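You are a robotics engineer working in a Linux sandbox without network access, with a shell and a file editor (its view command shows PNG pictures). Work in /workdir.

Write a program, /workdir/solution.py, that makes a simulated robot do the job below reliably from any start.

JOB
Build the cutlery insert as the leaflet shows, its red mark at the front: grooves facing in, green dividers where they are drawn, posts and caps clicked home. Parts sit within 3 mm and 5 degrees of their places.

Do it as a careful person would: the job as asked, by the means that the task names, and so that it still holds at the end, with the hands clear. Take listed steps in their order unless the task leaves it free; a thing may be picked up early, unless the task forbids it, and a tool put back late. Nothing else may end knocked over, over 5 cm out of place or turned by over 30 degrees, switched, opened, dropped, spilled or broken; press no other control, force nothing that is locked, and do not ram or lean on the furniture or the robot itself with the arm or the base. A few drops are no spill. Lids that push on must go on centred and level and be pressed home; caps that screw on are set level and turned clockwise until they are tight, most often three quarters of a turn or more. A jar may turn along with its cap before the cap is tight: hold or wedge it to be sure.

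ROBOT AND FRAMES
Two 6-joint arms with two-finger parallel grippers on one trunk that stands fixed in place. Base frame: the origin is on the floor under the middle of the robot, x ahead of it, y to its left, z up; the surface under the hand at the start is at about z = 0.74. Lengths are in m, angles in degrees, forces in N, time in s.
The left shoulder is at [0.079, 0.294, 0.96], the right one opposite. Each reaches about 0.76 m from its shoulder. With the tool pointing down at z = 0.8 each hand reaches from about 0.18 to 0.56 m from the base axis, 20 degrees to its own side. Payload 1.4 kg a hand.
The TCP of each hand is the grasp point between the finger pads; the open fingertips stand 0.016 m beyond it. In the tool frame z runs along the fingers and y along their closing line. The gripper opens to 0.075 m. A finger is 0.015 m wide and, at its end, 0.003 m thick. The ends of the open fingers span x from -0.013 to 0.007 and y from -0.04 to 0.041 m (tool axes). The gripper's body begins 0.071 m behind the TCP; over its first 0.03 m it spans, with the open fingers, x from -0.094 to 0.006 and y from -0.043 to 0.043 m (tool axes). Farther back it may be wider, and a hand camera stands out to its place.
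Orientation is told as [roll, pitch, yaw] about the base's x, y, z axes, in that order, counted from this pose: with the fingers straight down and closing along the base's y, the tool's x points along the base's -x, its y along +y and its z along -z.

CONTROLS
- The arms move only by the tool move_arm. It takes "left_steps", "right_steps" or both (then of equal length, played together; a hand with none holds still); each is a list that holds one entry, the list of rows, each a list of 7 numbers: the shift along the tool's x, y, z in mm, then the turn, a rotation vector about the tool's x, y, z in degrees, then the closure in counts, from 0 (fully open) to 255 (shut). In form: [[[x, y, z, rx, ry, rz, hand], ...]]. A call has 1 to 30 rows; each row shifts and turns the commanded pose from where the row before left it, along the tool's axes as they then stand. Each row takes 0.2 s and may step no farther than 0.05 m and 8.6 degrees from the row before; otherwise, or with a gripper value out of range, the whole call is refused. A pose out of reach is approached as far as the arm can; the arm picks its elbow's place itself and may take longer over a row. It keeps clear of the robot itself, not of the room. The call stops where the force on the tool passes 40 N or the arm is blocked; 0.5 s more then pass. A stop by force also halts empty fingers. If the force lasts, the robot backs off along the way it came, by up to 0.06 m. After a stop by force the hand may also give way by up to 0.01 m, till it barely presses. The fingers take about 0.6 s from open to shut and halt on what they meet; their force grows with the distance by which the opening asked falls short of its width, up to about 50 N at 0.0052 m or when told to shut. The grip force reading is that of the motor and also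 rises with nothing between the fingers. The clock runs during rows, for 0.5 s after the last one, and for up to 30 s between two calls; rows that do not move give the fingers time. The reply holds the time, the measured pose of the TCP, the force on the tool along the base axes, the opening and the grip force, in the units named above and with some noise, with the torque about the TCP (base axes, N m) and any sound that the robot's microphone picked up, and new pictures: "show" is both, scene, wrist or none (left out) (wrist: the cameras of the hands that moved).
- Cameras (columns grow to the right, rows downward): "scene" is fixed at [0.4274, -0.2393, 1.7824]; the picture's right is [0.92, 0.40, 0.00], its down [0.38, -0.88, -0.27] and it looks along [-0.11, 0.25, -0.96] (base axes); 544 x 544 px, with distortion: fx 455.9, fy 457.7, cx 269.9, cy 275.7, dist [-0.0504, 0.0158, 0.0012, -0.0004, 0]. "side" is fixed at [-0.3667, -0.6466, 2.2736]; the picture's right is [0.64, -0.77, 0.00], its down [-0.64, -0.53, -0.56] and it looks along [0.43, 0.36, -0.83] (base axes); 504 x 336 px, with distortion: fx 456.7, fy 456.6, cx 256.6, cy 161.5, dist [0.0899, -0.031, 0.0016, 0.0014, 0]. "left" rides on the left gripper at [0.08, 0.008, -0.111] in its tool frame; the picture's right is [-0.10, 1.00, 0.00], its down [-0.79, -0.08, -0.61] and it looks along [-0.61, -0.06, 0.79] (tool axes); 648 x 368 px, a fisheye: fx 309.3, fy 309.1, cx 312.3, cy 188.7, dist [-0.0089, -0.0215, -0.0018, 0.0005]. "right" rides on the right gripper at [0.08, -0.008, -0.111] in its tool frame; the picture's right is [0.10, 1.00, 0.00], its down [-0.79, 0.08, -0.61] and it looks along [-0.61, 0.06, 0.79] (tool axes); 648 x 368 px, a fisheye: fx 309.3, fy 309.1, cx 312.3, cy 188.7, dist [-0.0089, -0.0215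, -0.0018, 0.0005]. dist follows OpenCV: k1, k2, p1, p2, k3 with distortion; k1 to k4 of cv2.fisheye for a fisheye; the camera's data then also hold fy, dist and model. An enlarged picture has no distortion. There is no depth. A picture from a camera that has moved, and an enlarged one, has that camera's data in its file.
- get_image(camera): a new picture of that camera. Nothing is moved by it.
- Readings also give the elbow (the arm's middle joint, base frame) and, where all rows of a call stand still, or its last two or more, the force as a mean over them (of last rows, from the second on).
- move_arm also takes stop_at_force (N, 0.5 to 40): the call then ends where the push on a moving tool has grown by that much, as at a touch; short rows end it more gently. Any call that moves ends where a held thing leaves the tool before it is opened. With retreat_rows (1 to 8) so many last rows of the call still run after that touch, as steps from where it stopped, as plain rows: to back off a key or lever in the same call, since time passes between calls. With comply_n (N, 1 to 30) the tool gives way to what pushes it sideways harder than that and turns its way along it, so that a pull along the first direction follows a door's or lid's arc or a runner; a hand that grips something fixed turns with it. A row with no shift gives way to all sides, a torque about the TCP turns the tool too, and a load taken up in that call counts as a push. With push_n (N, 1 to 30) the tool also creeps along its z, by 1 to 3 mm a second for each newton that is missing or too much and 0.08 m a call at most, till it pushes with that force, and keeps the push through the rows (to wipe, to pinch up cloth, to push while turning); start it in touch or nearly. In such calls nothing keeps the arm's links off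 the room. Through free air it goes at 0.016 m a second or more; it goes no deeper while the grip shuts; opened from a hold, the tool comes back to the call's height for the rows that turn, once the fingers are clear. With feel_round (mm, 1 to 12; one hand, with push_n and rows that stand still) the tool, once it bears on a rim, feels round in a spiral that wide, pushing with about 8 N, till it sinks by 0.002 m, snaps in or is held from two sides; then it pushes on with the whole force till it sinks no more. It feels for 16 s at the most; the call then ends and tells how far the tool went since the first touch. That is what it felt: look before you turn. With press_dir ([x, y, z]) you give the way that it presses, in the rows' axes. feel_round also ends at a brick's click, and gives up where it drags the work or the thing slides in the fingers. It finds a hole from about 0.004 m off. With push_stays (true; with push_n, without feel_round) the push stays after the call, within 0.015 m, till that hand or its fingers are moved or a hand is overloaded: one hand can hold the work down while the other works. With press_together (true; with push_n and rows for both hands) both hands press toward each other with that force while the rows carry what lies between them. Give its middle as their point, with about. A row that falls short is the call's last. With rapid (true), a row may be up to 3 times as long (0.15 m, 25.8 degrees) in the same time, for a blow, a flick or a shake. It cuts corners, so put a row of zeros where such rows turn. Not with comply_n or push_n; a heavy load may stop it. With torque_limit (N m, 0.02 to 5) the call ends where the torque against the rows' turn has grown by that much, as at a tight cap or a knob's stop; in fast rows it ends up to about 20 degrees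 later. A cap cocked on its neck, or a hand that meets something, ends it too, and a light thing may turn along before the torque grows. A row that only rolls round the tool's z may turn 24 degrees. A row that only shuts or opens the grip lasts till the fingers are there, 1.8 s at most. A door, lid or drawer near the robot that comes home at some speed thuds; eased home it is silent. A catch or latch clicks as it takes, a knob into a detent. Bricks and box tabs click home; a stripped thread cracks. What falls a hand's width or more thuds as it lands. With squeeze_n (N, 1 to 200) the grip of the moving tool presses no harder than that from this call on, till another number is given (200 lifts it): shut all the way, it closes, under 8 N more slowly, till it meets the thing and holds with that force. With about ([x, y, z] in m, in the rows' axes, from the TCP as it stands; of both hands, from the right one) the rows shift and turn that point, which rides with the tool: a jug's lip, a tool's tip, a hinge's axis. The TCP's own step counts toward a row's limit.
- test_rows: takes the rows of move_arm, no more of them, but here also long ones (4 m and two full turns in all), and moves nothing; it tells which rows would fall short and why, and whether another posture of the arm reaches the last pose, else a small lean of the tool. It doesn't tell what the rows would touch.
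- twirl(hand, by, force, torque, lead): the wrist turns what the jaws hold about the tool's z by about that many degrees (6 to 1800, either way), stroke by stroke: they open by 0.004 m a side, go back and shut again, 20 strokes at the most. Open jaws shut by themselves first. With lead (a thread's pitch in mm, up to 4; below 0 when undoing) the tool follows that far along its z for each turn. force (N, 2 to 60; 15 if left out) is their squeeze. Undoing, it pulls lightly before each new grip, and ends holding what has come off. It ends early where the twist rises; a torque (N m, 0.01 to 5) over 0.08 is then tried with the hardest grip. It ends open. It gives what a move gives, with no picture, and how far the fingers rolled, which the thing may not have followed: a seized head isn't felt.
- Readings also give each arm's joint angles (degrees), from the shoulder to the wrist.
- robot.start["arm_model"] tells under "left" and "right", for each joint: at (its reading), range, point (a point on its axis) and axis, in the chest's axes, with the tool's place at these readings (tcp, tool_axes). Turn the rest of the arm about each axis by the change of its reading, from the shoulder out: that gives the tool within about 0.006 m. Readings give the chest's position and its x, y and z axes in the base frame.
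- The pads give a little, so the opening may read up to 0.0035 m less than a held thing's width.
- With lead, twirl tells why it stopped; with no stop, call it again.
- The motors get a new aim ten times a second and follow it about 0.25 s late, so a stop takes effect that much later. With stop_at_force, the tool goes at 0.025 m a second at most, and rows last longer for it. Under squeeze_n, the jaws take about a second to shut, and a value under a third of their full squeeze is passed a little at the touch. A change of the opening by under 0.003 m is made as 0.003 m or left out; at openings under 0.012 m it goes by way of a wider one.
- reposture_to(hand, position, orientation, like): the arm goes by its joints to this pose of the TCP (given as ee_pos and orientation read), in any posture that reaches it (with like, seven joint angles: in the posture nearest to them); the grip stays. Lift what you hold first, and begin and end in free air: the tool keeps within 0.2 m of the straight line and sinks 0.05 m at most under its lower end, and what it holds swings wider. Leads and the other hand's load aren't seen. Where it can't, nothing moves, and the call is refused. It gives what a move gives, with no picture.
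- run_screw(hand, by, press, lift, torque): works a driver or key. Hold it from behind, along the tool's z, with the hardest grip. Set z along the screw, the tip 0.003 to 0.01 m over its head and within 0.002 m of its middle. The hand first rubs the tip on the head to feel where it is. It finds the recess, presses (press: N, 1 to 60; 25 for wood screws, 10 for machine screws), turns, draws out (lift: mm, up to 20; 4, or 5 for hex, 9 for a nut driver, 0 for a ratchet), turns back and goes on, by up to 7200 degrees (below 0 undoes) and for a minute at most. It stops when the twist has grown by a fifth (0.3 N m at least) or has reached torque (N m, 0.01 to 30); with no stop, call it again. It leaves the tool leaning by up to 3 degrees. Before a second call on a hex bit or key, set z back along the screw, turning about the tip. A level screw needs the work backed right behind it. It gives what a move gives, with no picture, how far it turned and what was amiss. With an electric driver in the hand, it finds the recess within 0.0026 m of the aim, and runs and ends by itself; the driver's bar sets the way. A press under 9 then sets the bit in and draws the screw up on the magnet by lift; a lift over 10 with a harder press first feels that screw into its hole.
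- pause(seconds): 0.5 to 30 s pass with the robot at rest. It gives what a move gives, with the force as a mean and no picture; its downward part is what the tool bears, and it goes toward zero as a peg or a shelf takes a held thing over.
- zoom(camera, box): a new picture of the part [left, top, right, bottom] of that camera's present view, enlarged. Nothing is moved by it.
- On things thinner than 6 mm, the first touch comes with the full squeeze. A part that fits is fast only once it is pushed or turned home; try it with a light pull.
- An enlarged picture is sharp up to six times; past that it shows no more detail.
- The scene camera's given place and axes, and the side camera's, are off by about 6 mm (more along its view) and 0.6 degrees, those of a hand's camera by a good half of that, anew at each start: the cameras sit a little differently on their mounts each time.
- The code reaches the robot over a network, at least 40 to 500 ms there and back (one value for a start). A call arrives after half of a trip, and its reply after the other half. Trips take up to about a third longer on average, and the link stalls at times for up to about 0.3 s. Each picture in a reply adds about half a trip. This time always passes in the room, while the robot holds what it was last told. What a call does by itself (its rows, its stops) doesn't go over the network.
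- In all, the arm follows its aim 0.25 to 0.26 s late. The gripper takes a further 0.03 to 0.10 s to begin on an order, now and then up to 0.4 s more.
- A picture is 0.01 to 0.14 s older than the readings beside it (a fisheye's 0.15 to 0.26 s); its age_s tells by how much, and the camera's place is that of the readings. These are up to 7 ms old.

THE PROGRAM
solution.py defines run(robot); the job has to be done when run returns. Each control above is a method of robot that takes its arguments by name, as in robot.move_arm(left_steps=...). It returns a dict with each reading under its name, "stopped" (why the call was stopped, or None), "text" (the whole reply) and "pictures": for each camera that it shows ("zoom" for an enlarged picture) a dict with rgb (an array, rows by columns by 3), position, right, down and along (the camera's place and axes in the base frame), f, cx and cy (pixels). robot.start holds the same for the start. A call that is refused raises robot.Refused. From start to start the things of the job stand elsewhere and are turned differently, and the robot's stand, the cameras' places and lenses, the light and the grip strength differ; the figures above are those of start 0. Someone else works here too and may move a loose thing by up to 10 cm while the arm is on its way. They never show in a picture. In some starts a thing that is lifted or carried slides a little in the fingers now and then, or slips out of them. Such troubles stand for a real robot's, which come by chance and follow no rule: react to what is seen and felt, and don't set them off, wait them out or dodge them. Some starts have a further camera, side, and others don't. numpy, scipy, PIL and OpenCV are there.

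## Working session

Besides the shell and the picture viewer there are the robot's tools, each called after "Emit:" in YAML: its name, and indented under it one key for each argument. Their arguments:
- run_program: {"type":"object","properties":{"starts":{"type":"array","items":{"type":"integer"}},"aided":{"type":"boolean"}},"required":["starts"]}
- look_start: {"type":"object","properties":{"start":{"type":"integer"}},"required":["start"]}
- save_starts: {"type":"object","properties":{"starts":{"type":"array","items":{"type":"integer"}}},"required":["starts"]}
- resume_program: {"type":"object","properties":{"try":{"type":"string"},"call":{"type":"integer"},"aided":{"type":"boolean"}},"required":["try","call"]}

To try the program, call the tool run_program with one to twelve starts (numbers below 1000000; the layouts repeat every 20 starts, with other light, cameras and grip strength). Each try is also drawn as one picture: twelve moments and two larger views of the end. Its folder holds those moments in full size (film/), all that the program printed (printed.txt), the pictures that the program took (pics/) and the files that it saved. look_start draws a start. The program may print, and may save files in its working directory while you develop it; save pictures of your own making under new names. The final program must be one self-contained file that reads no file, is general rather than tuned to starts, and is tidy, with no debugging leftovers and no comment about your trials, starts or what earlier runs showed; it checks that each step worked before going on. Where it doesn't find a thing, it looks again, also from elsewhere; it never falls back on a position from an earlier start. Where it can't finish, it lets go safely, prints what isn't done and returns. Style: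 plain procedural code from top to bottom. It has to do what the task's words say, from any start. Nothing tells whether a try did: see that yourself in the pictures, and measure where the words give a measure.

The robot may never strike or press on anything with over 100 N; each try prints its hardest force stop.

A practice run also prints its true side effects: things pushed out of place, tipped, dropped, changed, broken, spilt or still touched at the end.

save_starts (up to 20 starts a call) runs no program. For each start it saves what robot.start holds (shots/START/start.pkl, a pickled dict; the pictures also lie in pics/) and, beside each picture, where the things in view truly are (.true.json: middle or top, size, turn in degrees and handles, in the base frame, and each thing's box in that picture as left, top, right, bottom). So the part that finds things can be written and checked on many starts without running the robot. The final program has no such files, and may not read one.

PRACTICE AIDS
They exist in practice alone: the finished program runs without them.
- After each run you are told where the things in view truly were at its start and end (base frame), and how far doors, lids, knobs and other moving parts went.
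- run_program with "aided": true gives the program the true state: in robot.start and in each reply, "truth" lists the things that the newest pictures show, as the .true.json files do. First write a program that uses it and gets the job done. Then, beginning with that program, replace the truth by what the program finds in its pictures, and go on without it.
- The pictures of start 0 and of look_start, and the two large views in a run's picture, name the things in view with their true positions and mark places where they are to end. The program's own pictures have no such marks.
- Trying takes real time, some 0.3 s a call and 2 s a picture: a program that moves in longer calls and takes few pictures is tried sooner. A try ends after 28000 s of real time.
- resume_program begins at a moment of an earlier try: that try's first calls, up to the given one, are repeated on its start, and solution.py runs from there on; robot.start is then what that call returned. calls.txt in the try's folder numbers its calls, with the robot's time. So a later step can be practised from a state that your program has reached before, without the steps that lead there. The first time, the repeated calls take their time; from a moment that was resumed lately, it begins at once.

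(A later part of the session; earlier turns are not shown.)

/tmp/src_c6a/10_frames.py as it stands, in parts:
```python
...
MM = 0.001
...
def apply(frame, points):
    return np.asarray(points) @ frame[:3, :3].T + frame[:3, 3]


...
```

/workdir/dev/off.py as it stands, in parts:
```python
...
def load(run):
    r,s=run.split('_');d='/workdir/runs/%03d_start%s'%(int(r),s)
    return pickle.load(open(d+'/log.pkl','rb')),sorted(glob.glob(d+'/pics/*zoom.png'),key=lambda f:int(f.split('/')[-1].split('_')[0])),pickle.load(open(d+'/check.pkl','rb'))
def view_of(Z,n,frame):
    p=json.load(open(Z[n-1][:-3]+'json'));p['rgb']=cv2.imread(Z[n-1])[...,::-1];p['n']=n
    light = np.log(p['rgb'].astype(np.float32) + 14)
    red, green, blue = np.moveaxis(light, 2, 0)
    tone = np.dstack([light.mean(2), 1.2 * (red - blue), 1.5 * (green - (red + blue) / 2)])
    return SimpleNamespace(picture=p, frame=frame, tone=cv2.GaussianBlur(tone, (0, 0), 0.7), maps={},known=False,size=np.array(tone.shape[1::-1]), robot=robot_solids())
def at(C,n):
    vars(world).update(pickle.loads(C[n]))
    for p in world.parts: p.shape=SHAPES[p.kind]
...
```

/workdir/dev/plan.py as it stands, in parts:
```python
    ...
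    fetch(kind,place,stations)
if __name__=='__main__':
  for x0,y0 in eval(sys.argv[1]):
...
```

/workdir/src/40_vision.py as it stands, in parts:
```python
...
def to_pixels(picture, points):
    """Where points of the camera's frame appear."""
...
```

```bash
cd /workdir && cat dev/debug.py dev/x4.py dev/x8.py dev/t8.py dev/off.py dev/build.sh dev/st.py dev/show.py dev/dr.py; diff /tmp/src_c6a/65_hunt.py src/65_hunt.py | head -120
```

```text
# ---- development only
import pickle, time
np.set_printoptions(precision=2, suppress=True, linewidth=170)
LOG = []
class Spy:
    def __init__(self, robot):
        self.r = robot; self.start = robot.start; self.Refused = robot.Refused; self.n = 0; self.z = 0
    def __getattr__(self, name):
        def f(**k):
            r = getattr(self.r, name)(**k); self.n += 1
            if name == 'zoom': self.z += 1; r['pictures']['zoom']['n'] = self.z
            else:
                LOG.append(dict(k='call', n=self.n, name=name, args={a: b for a, b in k.items() if not a.endswith('steps')}, text=r['text'], stopped=r['stopped'], truth=r.get('truth')))
            return r
        return f
def note(*a):
    LOG.append(dict(k='note', n=world.robot.n, text=' '.join(str(x) for x in a)))
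def keep(k, **e): LOG.append(dict(k=k, n=world.robot.n, **e))
def mmdeg(six): return np.r_[six[:3] / MM, six[3:] / DEG]
_align = align
def align(views, parts, pivot, doubt):
    t = time.process_time(); shift, cov, score = _align(views, parts, pivot, doubt)
    keep('fit', what=getattr(parts[0], 'kind', 'fingers') if len(parts) == 1 else 'kit', score=score, six=mmdeg(untwist(inv(pivot) @ shift @ pivot)), sd=mmdeg(np.sqrt(np.diag(cov))), prior=mmdeg(np.sqrt(np.diag(doubt))), t=time.process_time() - t,
         views=[(v.picture.get('n'), to_pixels(v.picture, apply(inv(v.frame) @ shift, visible_edges(v, parts, shift)[0])).astype(np.float16), v.frame) for v in views], pose=shift @ parts[0].pose)
    return shift, cov, score
def dump():
    pickle.dump(LOG, open('log.pkl', 'wb')); pickle.dump(CHECK, open('check.pkl', 'wb'))
def kit_truth(robot):
    t = [t for t in robot.start['truth'] if t['name'] == 'pale long divider']; g = [t for t in robot.start['truth'] if t['name'] == 'green cross divider']
    return np.array([t[0]['centre'][0], g[0]['centre'][1] + .212, .752])
def close_up(part):
    arm = [a for a in world.arms.values() if a.part is part] or [min(world.arms.values(), key=lambda a: norm(true_tool(a)[:3, 3] - part.pose[:3, 3]))]
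    o = other(arm[0]); enlarge(o.hand, true_camera(o), part_room(part, raised(part.pose, -.015), .015)); note('close-up', world.robot.z)
CHECK = {}
def checkpoint():
    d = {k: v for k, v in vars(world).items() if k not in ('robot', 'reply')}
    d['cameras'] = {k: dict(p, rgb=np.zeros(p['rgb'].shape[:2] + (0,))) for k, p in world.cameras.items()}
    CHECK[world.robot.n] = pickle.dumps(d); note('checkpoint', world.robot.n, 'calls+zooms')
def restore(robot, blob):
    import base64
    vars(world).update(pickle.loads(base64.b64decode(blob))); world.robot = Spy(robot); world.reply = robot.start
    for p in world.parts: p.shape = SHAPES[p.kind]
_run = run
def run(robot):
    try:
        if BLOB:
            restore(robot, BLOB); persist(gather_caps); build(world.greens); let_go()
        else: _run(Spy(robot))
    except Trouble as t:
        note('TROUBLE', t); print(t)
    finally:
        dump()
_survey = survey
def survey():
    world.greens = _survey(); return world.greens
def drop(part, rnd, to=None):
    carry = best_carry(part, part.pose, place_for(part.home.frame, 0, (0,)))
    if not carry: return
    take(part, carry); arm = carry.arm
    inward = (shoulder(arm) - part.pose[:3, 3]) * (1, 1, 0); inward /= norm(inward)
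    way = inward * rnd.uniform(0, .03) + np.r_[rnd.uniform(-.02, .02, 2), rnd.uniform(0.0, .05)]
    if part.kind != 'cap' and way[2] < .03: way[:2] *= .6
    glide(arm, pose(way) @ true_tool(arm), 0.02)
    set_fingers(arm, carry.width + 3); set_fingers(arm, 0); arm.part = None
    back_off(); world.busy = part; checkpoint(); n = world.robot.n
    world.parts = [p for p in world.parts if p is not part]
    x, y = part.shape.half
    views = views_round(box_corners(pose(part.pose[:3, 3] * (1, 1, 0)), (-.07 - x, .07 + x), (-.12, .12), (0, .03)))
    keep('drop', kind=part.kind, pose=part.pose, check=n, views=[(v.picture['n'], v.frame, v.robot) for v in views])
    note('! drop', part.kind, n, way / MM, len(views))
def run(robot):
    try:
        start_up(Spy(robot)); find_kit(); world.greens = survey()
        rnd = np.random.default_rng(int(robot.start['left_ee_pos'][0] * 1e4))
        for kinds in (('cap',), ('post',), ('green divider',), ('long wall', 'short wall'), ('cap',), ('pale divider',)):
            ps = [p for p in world.parts if p.kind in kinds]
            try: drop(ps[rnd.integers(len(ps))], rnd)
            except Trouble as t:
                note('! trouble', t); back_off()
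                for a in world.arms.values():
                    if a.part: set_fingers(a, 50); world.parts = [p for p in world.parts if p is not a.part]; a.part = None
    except Trouble as t:
        note('TROUBLE', t); print(t)
    finally:
        dump()
from off import *
import sys
ims=[];R={}
for run in sys.argv[1].split(','):
    L,Z,C=load(run)
    for e in L:
        if e['k']!='drop' or (len(sys.argv)>2 and e['kind'][:3] not in sys.argv[2]): continue
        at(C,e['check']);part=world.busy;world.parts=[p for p in world.parts if p is not part]
        views=[]
        for n,f,r in e['views']:
            v=view_of(Z,n,f);v.robot=r;views.append(v)
        t=time.time();sc,fr=locate(part,views,e['pose'][:3,3])
        part.pose=fr;print(run,e['check'],part.kind,round(sc,2),apply(fr,part.shape.middle)/MM,'up',fr[2,:3],round(time.time()-t))
        R[run,e['check']]=fr
        c=apply(fr,part.shape.middle)
        for v in views[1:2]:
            overlay([v],[part],'/tmp/o%s.png'%run,k=1);im=cv2.imread('/tmp/o%s.png'%run)
            u=to_pixels(v.picture,apply(inv(v.frame),apply(fr,part.shape.dots)));m=(u.min(0)+u.max(0))/2;h=max(np.ptp(u,axis=0).max()/2+25,80)
            im=cv2.resize(cv2.getRectSubPix(im,(int(2*h),)*2,tuple(map(float,m))),(310,310),interpolation=cv2.INTER_AREA)
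            cv2.putText(im,f"{run} {e['check']} {sc:.2f}",(4,16),0,.55,(0,255,255),2);cv2.imwrite(f"/tmp/dr_{run}_{e['check']:03d}.png",im)
    pickle.dump(R,open(f'/tmp/poses_{run}.pkl','wb'))
"""offline views from saved zooms"""
from plan import *
import json
np.set_printoptions(precision=2,suppress=True,linewidth=170)
def note(*a): print(*a)
def mmdeg(six): return np.r_[six[:3] / MM, six[3:] / DEG]
def load(run):
    r,s=run.split('_');d='/workdir/runs/%03d_start%s'%(int(r),s)
    return pickle.load(open(d+'/log.pkl','rb')),sorted(glob.glob(d+'/pics/*zoom.png'),key=lambda f:int(f.split('/')[-1].split('_')[0])),pickle.load(open(d+'/check.pkl','rb'))
def view_of(Z,n,frame):
    p=json.load(open(Z[n-1][:-3]+'json'));p['rgb']=cv2.imread(Z[n-1])[...,::-1];p['n']=n
    light = np.log(p['rgb'].astype(np.float32) + 14)
    red, green, blue = np.moveaxis(light, 2, 0)
    tone = np.dstack([light.mean(2), 1.2 * (red - blue), 1.5 * (green - (red + blue) / 2)])
    return SimpleNamespace(picture=p, frame=frame, tone=cv2.GaussianBlur(tone, (0, 0), 0.7), maps={},known=False,size=np.array(tone.shape[1::-1]), robot=robot_solids())
def at(C,n):
    vars(world).update(pickle.loads(C[n]))
    for p in world.parts: p.shape=SHAPES[p.kind]
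import plan;plan.note=note;plan.mmdeg=mmdeg
def overlay(views,parts,name='/workdir/v/a.png',k=2,box=None):
    ims=[]
    for v in views:
        im=(255*(cv2.resize(v.picture['rgb'][...,::-1].copy(),None,fx=k,fy=k,interpolation=cv2.INTER_CUBIC)/255.)**.6).astype(np.uint8)
        u=to_pixels(v.picture,apply(inv(v.frame),visible_edges(v,parts,np.eye(4))[0]))
        for p,q in (u+.5)*k-.5: cv2.line(im,tuple(int(a*16) for a in p*.75+q*.25),tuple(int(a*16) for a in p*.25+q*.75),(0,255,0),1,cv2.LINE_AA,4)
        ims.append(im if box is None else im[box[1]*k:box[3]*k,box[0]*k:box[2]*k])
    cv2.imwrite(name,np.hstack(ims))
#!/bin/bash
# build.sh EXPERIMENT [RUN_START CALL] : dev build, optionally with the world of a checkpoint
cd /workdir; cat src/*.py dev/debug.py dev/$1.py > solution.py
python3 - $2 $3 >> solution.py <<'P'
import sys,pickle,base64
if len(sys.argv)>1:
    r,s=sys.argv[1].split('_');print('BLOB =',repr(base64.b64encode(pickle.load(open('runs/%03d_start%s/check.pkl'%(int(r),s),'rb'))[int(sys.argv[2])]).decode()))
else: print('BLOB = None')
P
python3 -c "import solution" && echo built
"""summary of runs: python3 dev/st.py 18 [-v]"""
import sys,pickle,glob,re,numpy as np
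np.set_printoptions(precision=1,suppress=True,linewidth=190)
for d in sorted(glob.glob('runs/%03d_start*'%int(sys.argv[1]))):
    try: L=pickle.load(open(d+'/log.pkl','rb'))
    except Exception: print(d,'no log');continue
    out=[];what='';tries=0;press=[];steers=[];held=False;calls=[e for e in L if e['k']=='call']
    for i,e in enumerate(L):
        if e['k']=='note':
            t=e['text']
            if t.startswith('carry'): what=' '.join(t.split(' grip')[0].split()[1:]).replace('lean 0 ','')+' to'+t.split(' to')[1].replace(' ','');tries=0
            if t.startswith('gripped'): held=True
            if t.startswith('seated'):
                held=False
                if tries>1: out.append(f"n{e['n']} {what}: {tries} landings")
            if t.startswith('! trouble'): held=False
            if t.startswith('seen in'): tries+=1
            if t.startswith('pressed') and 'True' in t: press.append(what[0]+t.split()[1])
            if t.startswith(('TROUBLE','touch','travel','!')) and (e['n']>18 or 'found' not in t) and 'arm was stopped: stopped' not in t and not (t.startswith('touch cap') and ' -' in t[:18]): out.append(f"n{e['n']} {' '.join(t.split())[:90]}")
        if e['k']=='fit' and held and e['what']!='kit' and e['score']>.25 and (abs(e['six'][:3]).max()>3.5 or abs(e['six'][3:]).max()>4): out.append(f"n{e['n']} [{i}] {what}: shift {e['six']} {e['score']:.2f}")
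        if e['k']=='fit' and e['score']<.33 and e['what']=='kit' and L[i-1]['k']=='fit' and L[i-1]['score']<.33: out.append(f"n{e['n']} [{i}] weak {e['what']} {e['score']:.2f}")
        if e['k']=='call' and (e['stopped'] or 'heard' in e['text'] and 'snap' not in e['text']): out.append(f"n{e['n']} {what}: {str(e['stopped']).split('): ')[-1][:32]} {re.findall('heard.*',e['text'])}"[:150])
    print(d[5:],'calls',calls[-1]['n'],'nudges',sum(e['k']=='steer' for e in L),' '.join(press))
    for o in out[:int(sys.argv[2]) if len(sys.argv)>2 else 12]: print('    ',o)
"""python3 dev/show.py RUN [from [to]] [-k kinds] : print the log;  python3 dev/show.py RUN -p i j k .. : overlays of log entries (fit) ; -z n.. raw zooms"""
import sys,pickle,glob,cv2,numpy as np;sys.path.insert(0,'dev')
from mos import mosaic
np.set_printoptions(precision=2,suppress=True,linewidth=190)
d='runs/%03d_start%s'%(int(sys.argv[1].split('_')[0]),sys.argv[1].split('_')[1]);L=pickle.load(open(d+'/log.pkl','rb'));a=sys.argv[2:]
Z=sorted(glob.glob(d+'/pics/*zoom.png'),key=lambda f:int(f.split('/')[-1].split('_')[0]))
def pic(n): return cv2.imread(Z[n-1])
def bright(im): return (255*(im/255.)**.7).astype(np.uint8)
def label(im,t): cv2.putText(im,t,(4,22),0,im.shape[1]/1100+.2,(0,255,255),2);return im
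if a[:1]==['-p'] or a[:1]==['-z']:
    ims=[];o=[x for x in a[1:] if x[0]=='w'];W=int(o[0][1:]) if o else 600
    for i in [int(x) for x in a[1:] if x[0]!='w']:
        if a[0]=='-z': ims.append(label(bright(pic(i)),str(i)));continue
        e=L[i]
        for n,u,_ in e['views']:
            im=bright(cv2.resize(pic(n),None,fx=2,fy=2,interpolation=cv2.INTER_CUBIC))
            for p,q in (u.astype(float)+.5)*2-.5: cv2.line(im,tuple(int(v*16) for v in p*.75+q*.25),tuple(int(v*16) for v in p*.25+q*.75),(0,0,255),1 if W>800 else 2,cv2.LINE_AA,4)
            ims.append(label(im,f"{i} n{n} {e['what']} {e['score']:.2f}"))
    mosaic(ims,'v/a.png',min(len(ims),1800//W),W)
else:
    kinds=a[a.index('-k')+1].split(',') if '-k' in a else('note','fit','call');r=[int(x) for x in a if x.isdigit()]+[None,None]
    for i,e in enumerate(L):
        if e['k'] not in kinds or e['n']<(r[0] or 0) or e['n']>(r[1] or 1e9): continue
        if e['k']=='note': print('n%d'%e['n'],e['text'])
        elif e['k']=='fit': print('n%d'%e['n'],f"[{i}] {e['what']} {e['score']:.2f}",e['six'],'sd',e['sd'],[(v[0],len(v[1])) for v in e['views']])
        elif e['k']=='call':
            x=[l for l in e['text'].split('\n') if not l.startswith(('stops so','left_','right_','time','chest','left joints','right joints'))]
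            if x or e['stopped']: print('n%d'%e['n'],e['name'],e['stopped'],x)
        else: print('n%d'%e['n'],{k:v for k,v in e.items() if k not in 'kn'})
"""mosaic of the drop views: python3 dev/dr.py RUN [view idx]"""
import sys,pickle,glob,cv2,numpy as np;sys.path.insert(0,'dev')
from mos import mosaic
ims=[]
for d in sorted(glob.glob('runs/%03d_start*'%int(sys.argv[1]))):
    L=pickle.load(open(d+'/log.pkl','rb'));Z=sorted(glob.glob(d+'/pics/*zoom.png'),key=lambda f:int(f.split('/')[-1].split('_')[0]))
    for e in L:
        if e['k']=='drop' and (len(sys.argv)<4 or e['kind'][:3] in sys.argv[3]):
            for k in map(int,sys.argv[2]):
                im=(255*(cv2.imread(Z[e['views'][min(k,len(e['views'])-1)][0]-1])/255.)**.7).astype(np.uint8)
                cv2.putText(im,f"{d[14:]} n{e['check']} {e['kind'][:5]}",(4,34),0,1.2,(0,255,255),3);ims.append(im)
mosaic(ims,'v/a.png',6,310)
2a3
> HUNT = 0.11
61c62
<     """The ways in which a loose part can stand or lie."""
---
>     """A coarse choice of the ways in which a loose part can stand, lean or lie."""
63,75c64,97
<         return [np.eye(3)]
<     step = 10 if SHAPES[kind].half[0] < 0.05 else 4
<     return [turn('z', yaw) @ turn('x', roll) for roll, end in ((0, 180), (90, 360)) for yaw in range(0, end, step)]
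< 
< 
< def likely_places(view, kind, count):
<     """Resting poses at which the view shows edges like those of such a part, the likeliest first."""
<     body, step = SHAPES[kind], 0.003 if kind == 'cap' else 0.005
<     x, y = np.mgrid[-0.29:0.22:step, -0.42:0.42:step]
<     to_camera = inv(view.frame)
<     grid = apply(to_camera, np.stack([x, y, ground(x, y)], -1))
<     depth = np.median(grid[..., 2][grid[..., 2] > 0.1])
<     near = edge_nearness(view, max(round(0.6 * step * view.picture['f'] / depth), 2))
---
>         return [np.eye(3)] + [turn('z', yaw) @ turn('y', pitch) for yaw, pitch in product(range(0, 360, 45), (30, 60, 90))]
>     if kind == 'post':
>         return [turn('z', yaw) @ turn('y', pitch) @ turn('z', spin)
>                 for yaw, pitch, spin in product(range(0, 360, 15), (0, 25, 50, 70, 90), (0, 45))]
>     step, pitches = (12, (0, -30, 30)) if kind == 'green divider' else (3, (0,))
>     return [turn('z', yaw) @ turn('y', pitch) @ turn('x', roll)
>             for yaw, pitch, roll in product(range(0, 180, step), pitches, np.arange(-90, 90, 22.5))]
> 
> 
> def forget_known(view):
>     """Makes the view blind to the edges of the parts whose places are known."""
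>     known = np.zeros(view.tone.shape[:2], np.uint8)
>     pieces = to_pixels(view.picture, apply(inv(view.frame), visible_edges(view, world.parts, np.eye(4))[0]))
>     cv2.polylines(known, np.round(pieces).astype(np.int32), False, 1, 3)
>     view.known, view.maps = known > 0, {}
> 
> 
> def overlaps(part, frame):
>     """Whether the part would reach deep into a known one."""
>     points = apply(frame, part.shape.middle + 0.7 * (part.shape.dots - part.shape.middle))
>     return min((apply(inv(one.pose), points) @ one.shape.hull[:, :3].T + one.shape.hull[:, 3]).max(1).min()
>                for one in world.parts) < -2.5 * MM
> 
> 
> def likely_places(view, part, near, count):
>     """Resting poses round a point at which the view shows edges like those of the part, the likeliest first."""
>     body, step = part.shape, 0.003 if part.kind == 'cap' else 0.005
>     x, y = np.mgrid[-HUNT:HUNT:step, -HUNT:HUNT:step] + np.reshape(near[:2], (2, 1, 1))
>     floor, to_camera = np.stack([x, y, ground(x, y)], -1).reshape(-1, 3), inv(view.frame)
>     grid = apply(to_camera, floor).astype(np.float32)
>     nearness = edge_nearness(view, max(round(0.6 * step * view.picture['f'] / np.median(grid[:, 2])), 2))
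>     lengths = np.cumsum(norm(body.edges[:, 1] - body.edges[:, 0], axis=1))
>     edges = body.edges[np.searchsorted(lengths, np.linspace(0, 0.999, 130) * lengths[-1])]
>     points = edges[:, 0] + (np.arange(130) * 0.618 % 1)[:, None] * (edges[:, 1] - edges[:, 0])
77,84c99,103
<     for rotation in resting_turns(kind):
<         rest = pose((0, 0, -(body.dots @ rotation.T)[:, 2].min()), rotation)
<         edges = apply(rest, body.edges)
<         edge = np.searchsorted(np.cumsum(norm(edges[:, 1] - edges[:, 0], axis=1)), np.linspace(0, 0.999, 110) * norm(edges[:, 1] - edges[:, 0], axis=1).sum())
<         share = (np.arange(110) * 0.618 % 1)[:, None]
<         points = edges[edge, 0] + share * (edges[edge, 1] - edges[edge, 0])
<         shown = ~hidden(view.frame[:3, 3], points, body.solids @ inv(rest))
<         ends = to_pixels(view.picture, apply(to_camera, edges[edge[shown]]))
---
>     for rotation in resting_turns(part.kind):
>         rest = pose(-rotation @ body.middle * (1, 1, 0) - (0, 0, (body.dots @ rotation[2]).min()), rotation)
>         middle = pose(floor.mean(0)) @ rest
>         shown = ~hidden(apply(inv(middle), view.frame[:3, 3]), points, body.solids)
>         ends = to_pixels(view.picture, apply(to_camera @ middle, edges[shown]))
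86c105
<         pixels = to_pixels(view.picture, grid[:, :, None].astype(np.float32) + (points[shown] @ to_camera[:3, :3].T).astype(np.float32))
---
>         pixels = to_pixels(view.picture, grid[:, None] + (apply(rest, points[shown]) @ to_camera[:3, :3].T).astype(np.float32))
88,93c107,138
<         score = near[ways, rows, columns].mean(-1)
<         peaks = np.flatnonzero(score == cv2.dilate(score, np.ones((7, 7))))
<         for i in peaks[np.argsort(-score.flat[peaks])[:count]]:
<             found.append((score.flat[i], pose((x.flat[i], y.flat[i], ground(x.flat[i], y.flat[i]))) @ rest))
<     note('likely', [(round(float(s), 2), (p[:2, 3] / MM).round().tolist()) for s, p in sorted(found, key=lambda option: -option[0])[:8]])
<     return [place for _, place in sorted(found, key=lambda option: -option[0])[:count]]
---
>         score = nearness[ways, rows, columns].mean(-1).reshape(x.shape)
>         peaks = np.flatnonzero(score == cv2.dilate(score, np.ones((5, 5))))
>         found += [(score.flat[i], pose(floor[i]) @ rest) for i in peaks[np.argsort(-score.flat[peaks])[:4]]]
>     places = []
>     for _, frame in sorted(found, key=lambda option: -option[0]):
>         alike = sum(norm(apply(frame, body.middle) - apply(place, body.middle)) < 0.012 for place in places)
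>         if len(places) < count and alike < 3 and not overlaps(part, frame):
>             places.append(frame)
>     return places
> 
> 
> def settle(part, views, frame, doubt):
>     """The score and the pose of the part's best fit to the views near a pose."""
>     for scale in (1, 0.3):
>         part.pose = frame
>         pivot = pose(apply(frame, part.shape.middle), frame[:3, :3])
>         shift, _, score = align(views, [part], pivot, np.diag((doubt * scale) ** 2))
>         frame = shift @ frame
>     return (0 if overlaps(part, frame) else score), frame
> 
> 
> def locate(part, views, near):
>     """The score and the pose of the part's best fit to the views round a point."""
>     for view in views:
>         forget_known(view)
>     sway = min(0.5 / part.shape.half[0], 12)
>     fits = [(0, None)]
>     for view in views:
>         for frame in likely_places(view, part, near, 8):
>             fits.append(settle(part, views, frame, spread(7, 7, 7, 12, sway, sway)))
>     note([round(float(f[0]), 2) for f in fits[1:]])
>     return max(fits, key=lambda fit: fit[0])
```

View /workdir/v/a.png

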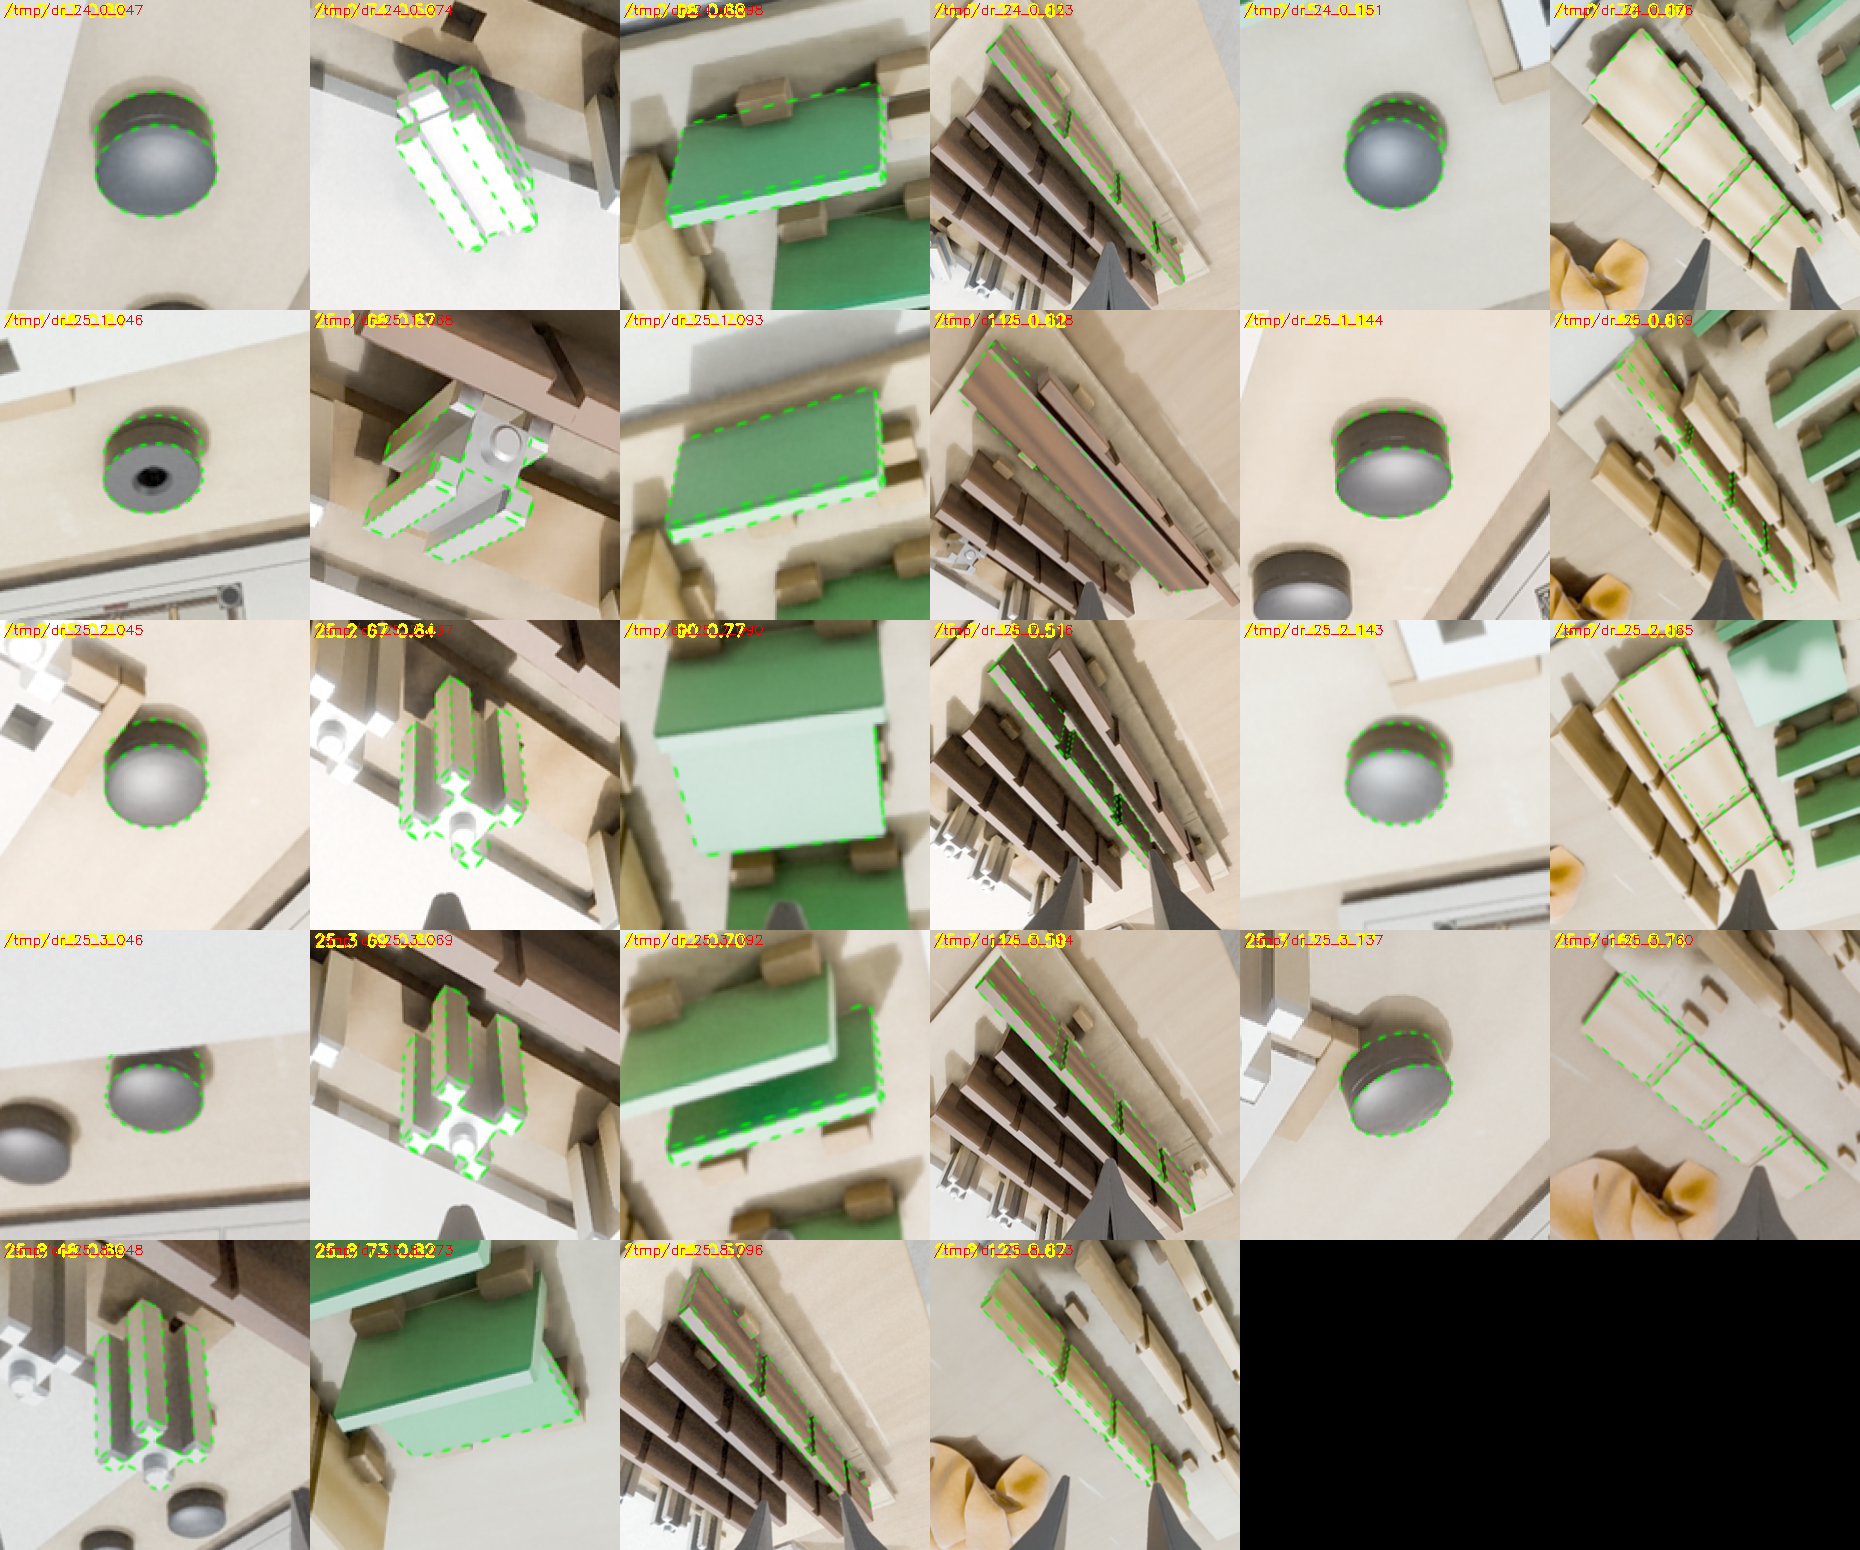

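```bash
cd /workdir/dev && cat plan.py && cat > pegs.py <<'E'
from off import *
def rect(v,z,x0,x1,y0,y1,k=2.5):
    x,y=np.mgrid[x1:x0:-1/k,y1:y0:-1/k]*MM
    u=to_pixels(v.picture,apply(inv(v.frame),np.stack([x,y,0*x+z*MM],-1))).astype(np.float32)
    im=cv2.remap(v.picture['rgb'][...,::-1].copy(),u[...,0],u[...,1],cv2.INTER_CUBIC);im=(255*(im/255.)**.8).astype(np.uint8)
    for X in range(int(np.ceil(x0/20))*20,x1,20): cv2.putText(im,str(X),(0,int((x1-X)*k)+4),0,.4,(0,0,255));cv2.line(im,(34,int((x1-X)*k)),(60,int((x1-X)*k)),(0,0,255))
    for Y in range(int(np.ceil(y0/20))*20,y1,20): cv2.putText(im,str(Y),(int((y1-Y)*k)-12,12),0,.4,(0,0,255));cv2.line(im,(int((y1-Y)*k),14),(int((y1-Y)*k),30),(0,0,255))
    return im
if __name__=='__main__':
    ims=[]
    for run,kind,box in (('25_3','long',(-150,200,165,400)),('25_3','pale',(-150,200,-400,-165))):
        L,Z,C=load(run);e=[e for e in L if e['k']=='drop' and e['kind'].startswith(kind)][0];at(C,e['check'])
        n,f,r=e['views'][0];ims.append(rect(view_of(Z,n,f),12,*box))
    cv2.imwrite('/workdir/v/a.png',np.hstack(ims))
E
python3 pegs.py
```

```text
import sys,glob,pickle,time
exec(''.join(open(f).read() for f in sorted(glob.glob('/workdir/src/*.py'))))
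np.set_printoptions(precision=0,suppress=True)
def note(*a): pass
def setup(x0,y0):
    st=pickle.load(open('/workdir/shots/0/start.pkl','rb'))
    world.base=inv(pose((x0,y0,.752)));world.arms={h:new_arm(h,st) for h in SIDE}
    world.parts=[new_part('plate',np.eye(4))]+[new_part(k,p) for k in RACKS for p in RACKS[k]]
def tell(part,c):
    q=[joints_for(c.arm,f@c.grip)[2] for f in (part.pose,c.mouth)]
    e=Rotation.from_matrix(c.grip[:3,:3]@DOWN).as_euler('ZYX',True)
    return f'{c.arm.hand[0]} c{c.cost:.1f} x{c.grip[0,3]/MM:.0f} t{-e[1]:.0f}'+(f' LEAN{c.lean}' if c.lean else '')+(' END' if c.width>50 else '')+f' q{q[0]:.0f}/{q[1]:.0f}'+('' if c.place.final else f' ->st{c.end[:2,3]/MM}{np.arctan2(c.end[1,0],c.end[0,0])/DEG:.0f}')
def fetch(kind,place,stations=()):
    out=[]
    try:
        ps=[p for p in world.parts if p.kind==kind and not p.done]
        for _ in range(3):
            part,c=best_route(ps,place,stations);out.append(tell(part,c));part.pose=c.end;ps=[part]
            if c.place is place: part.done=True;break
    except Trouble as t: out.append('FAIL')
    print('  ',kind[:5],place.frame[:2,3]/MM,' | '.join(out))
def persist(f,*a): f(*a)
def fit_in(kind,place,stations=()):
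    if kind=='cap': world.parts.append(new_part('cap',spot(-178,place.frame[1,3]/2/MM,-12) if x0>.45 else spot(140,place.frame[1,3]/MM*1.6)))
    fetch(kind,place,stations)
if __name__=='__main__':
  for x0,y0 in eval(sys.argv[1]):
    setup(x0,y0);print(x0,y0);t=time.time()
    build(((52, 103.5), (52, -34.5), (0, 34.5), (-52, 103.5), (-52, -103.5)))
    print(round(time.time()-t,1),'s')
```

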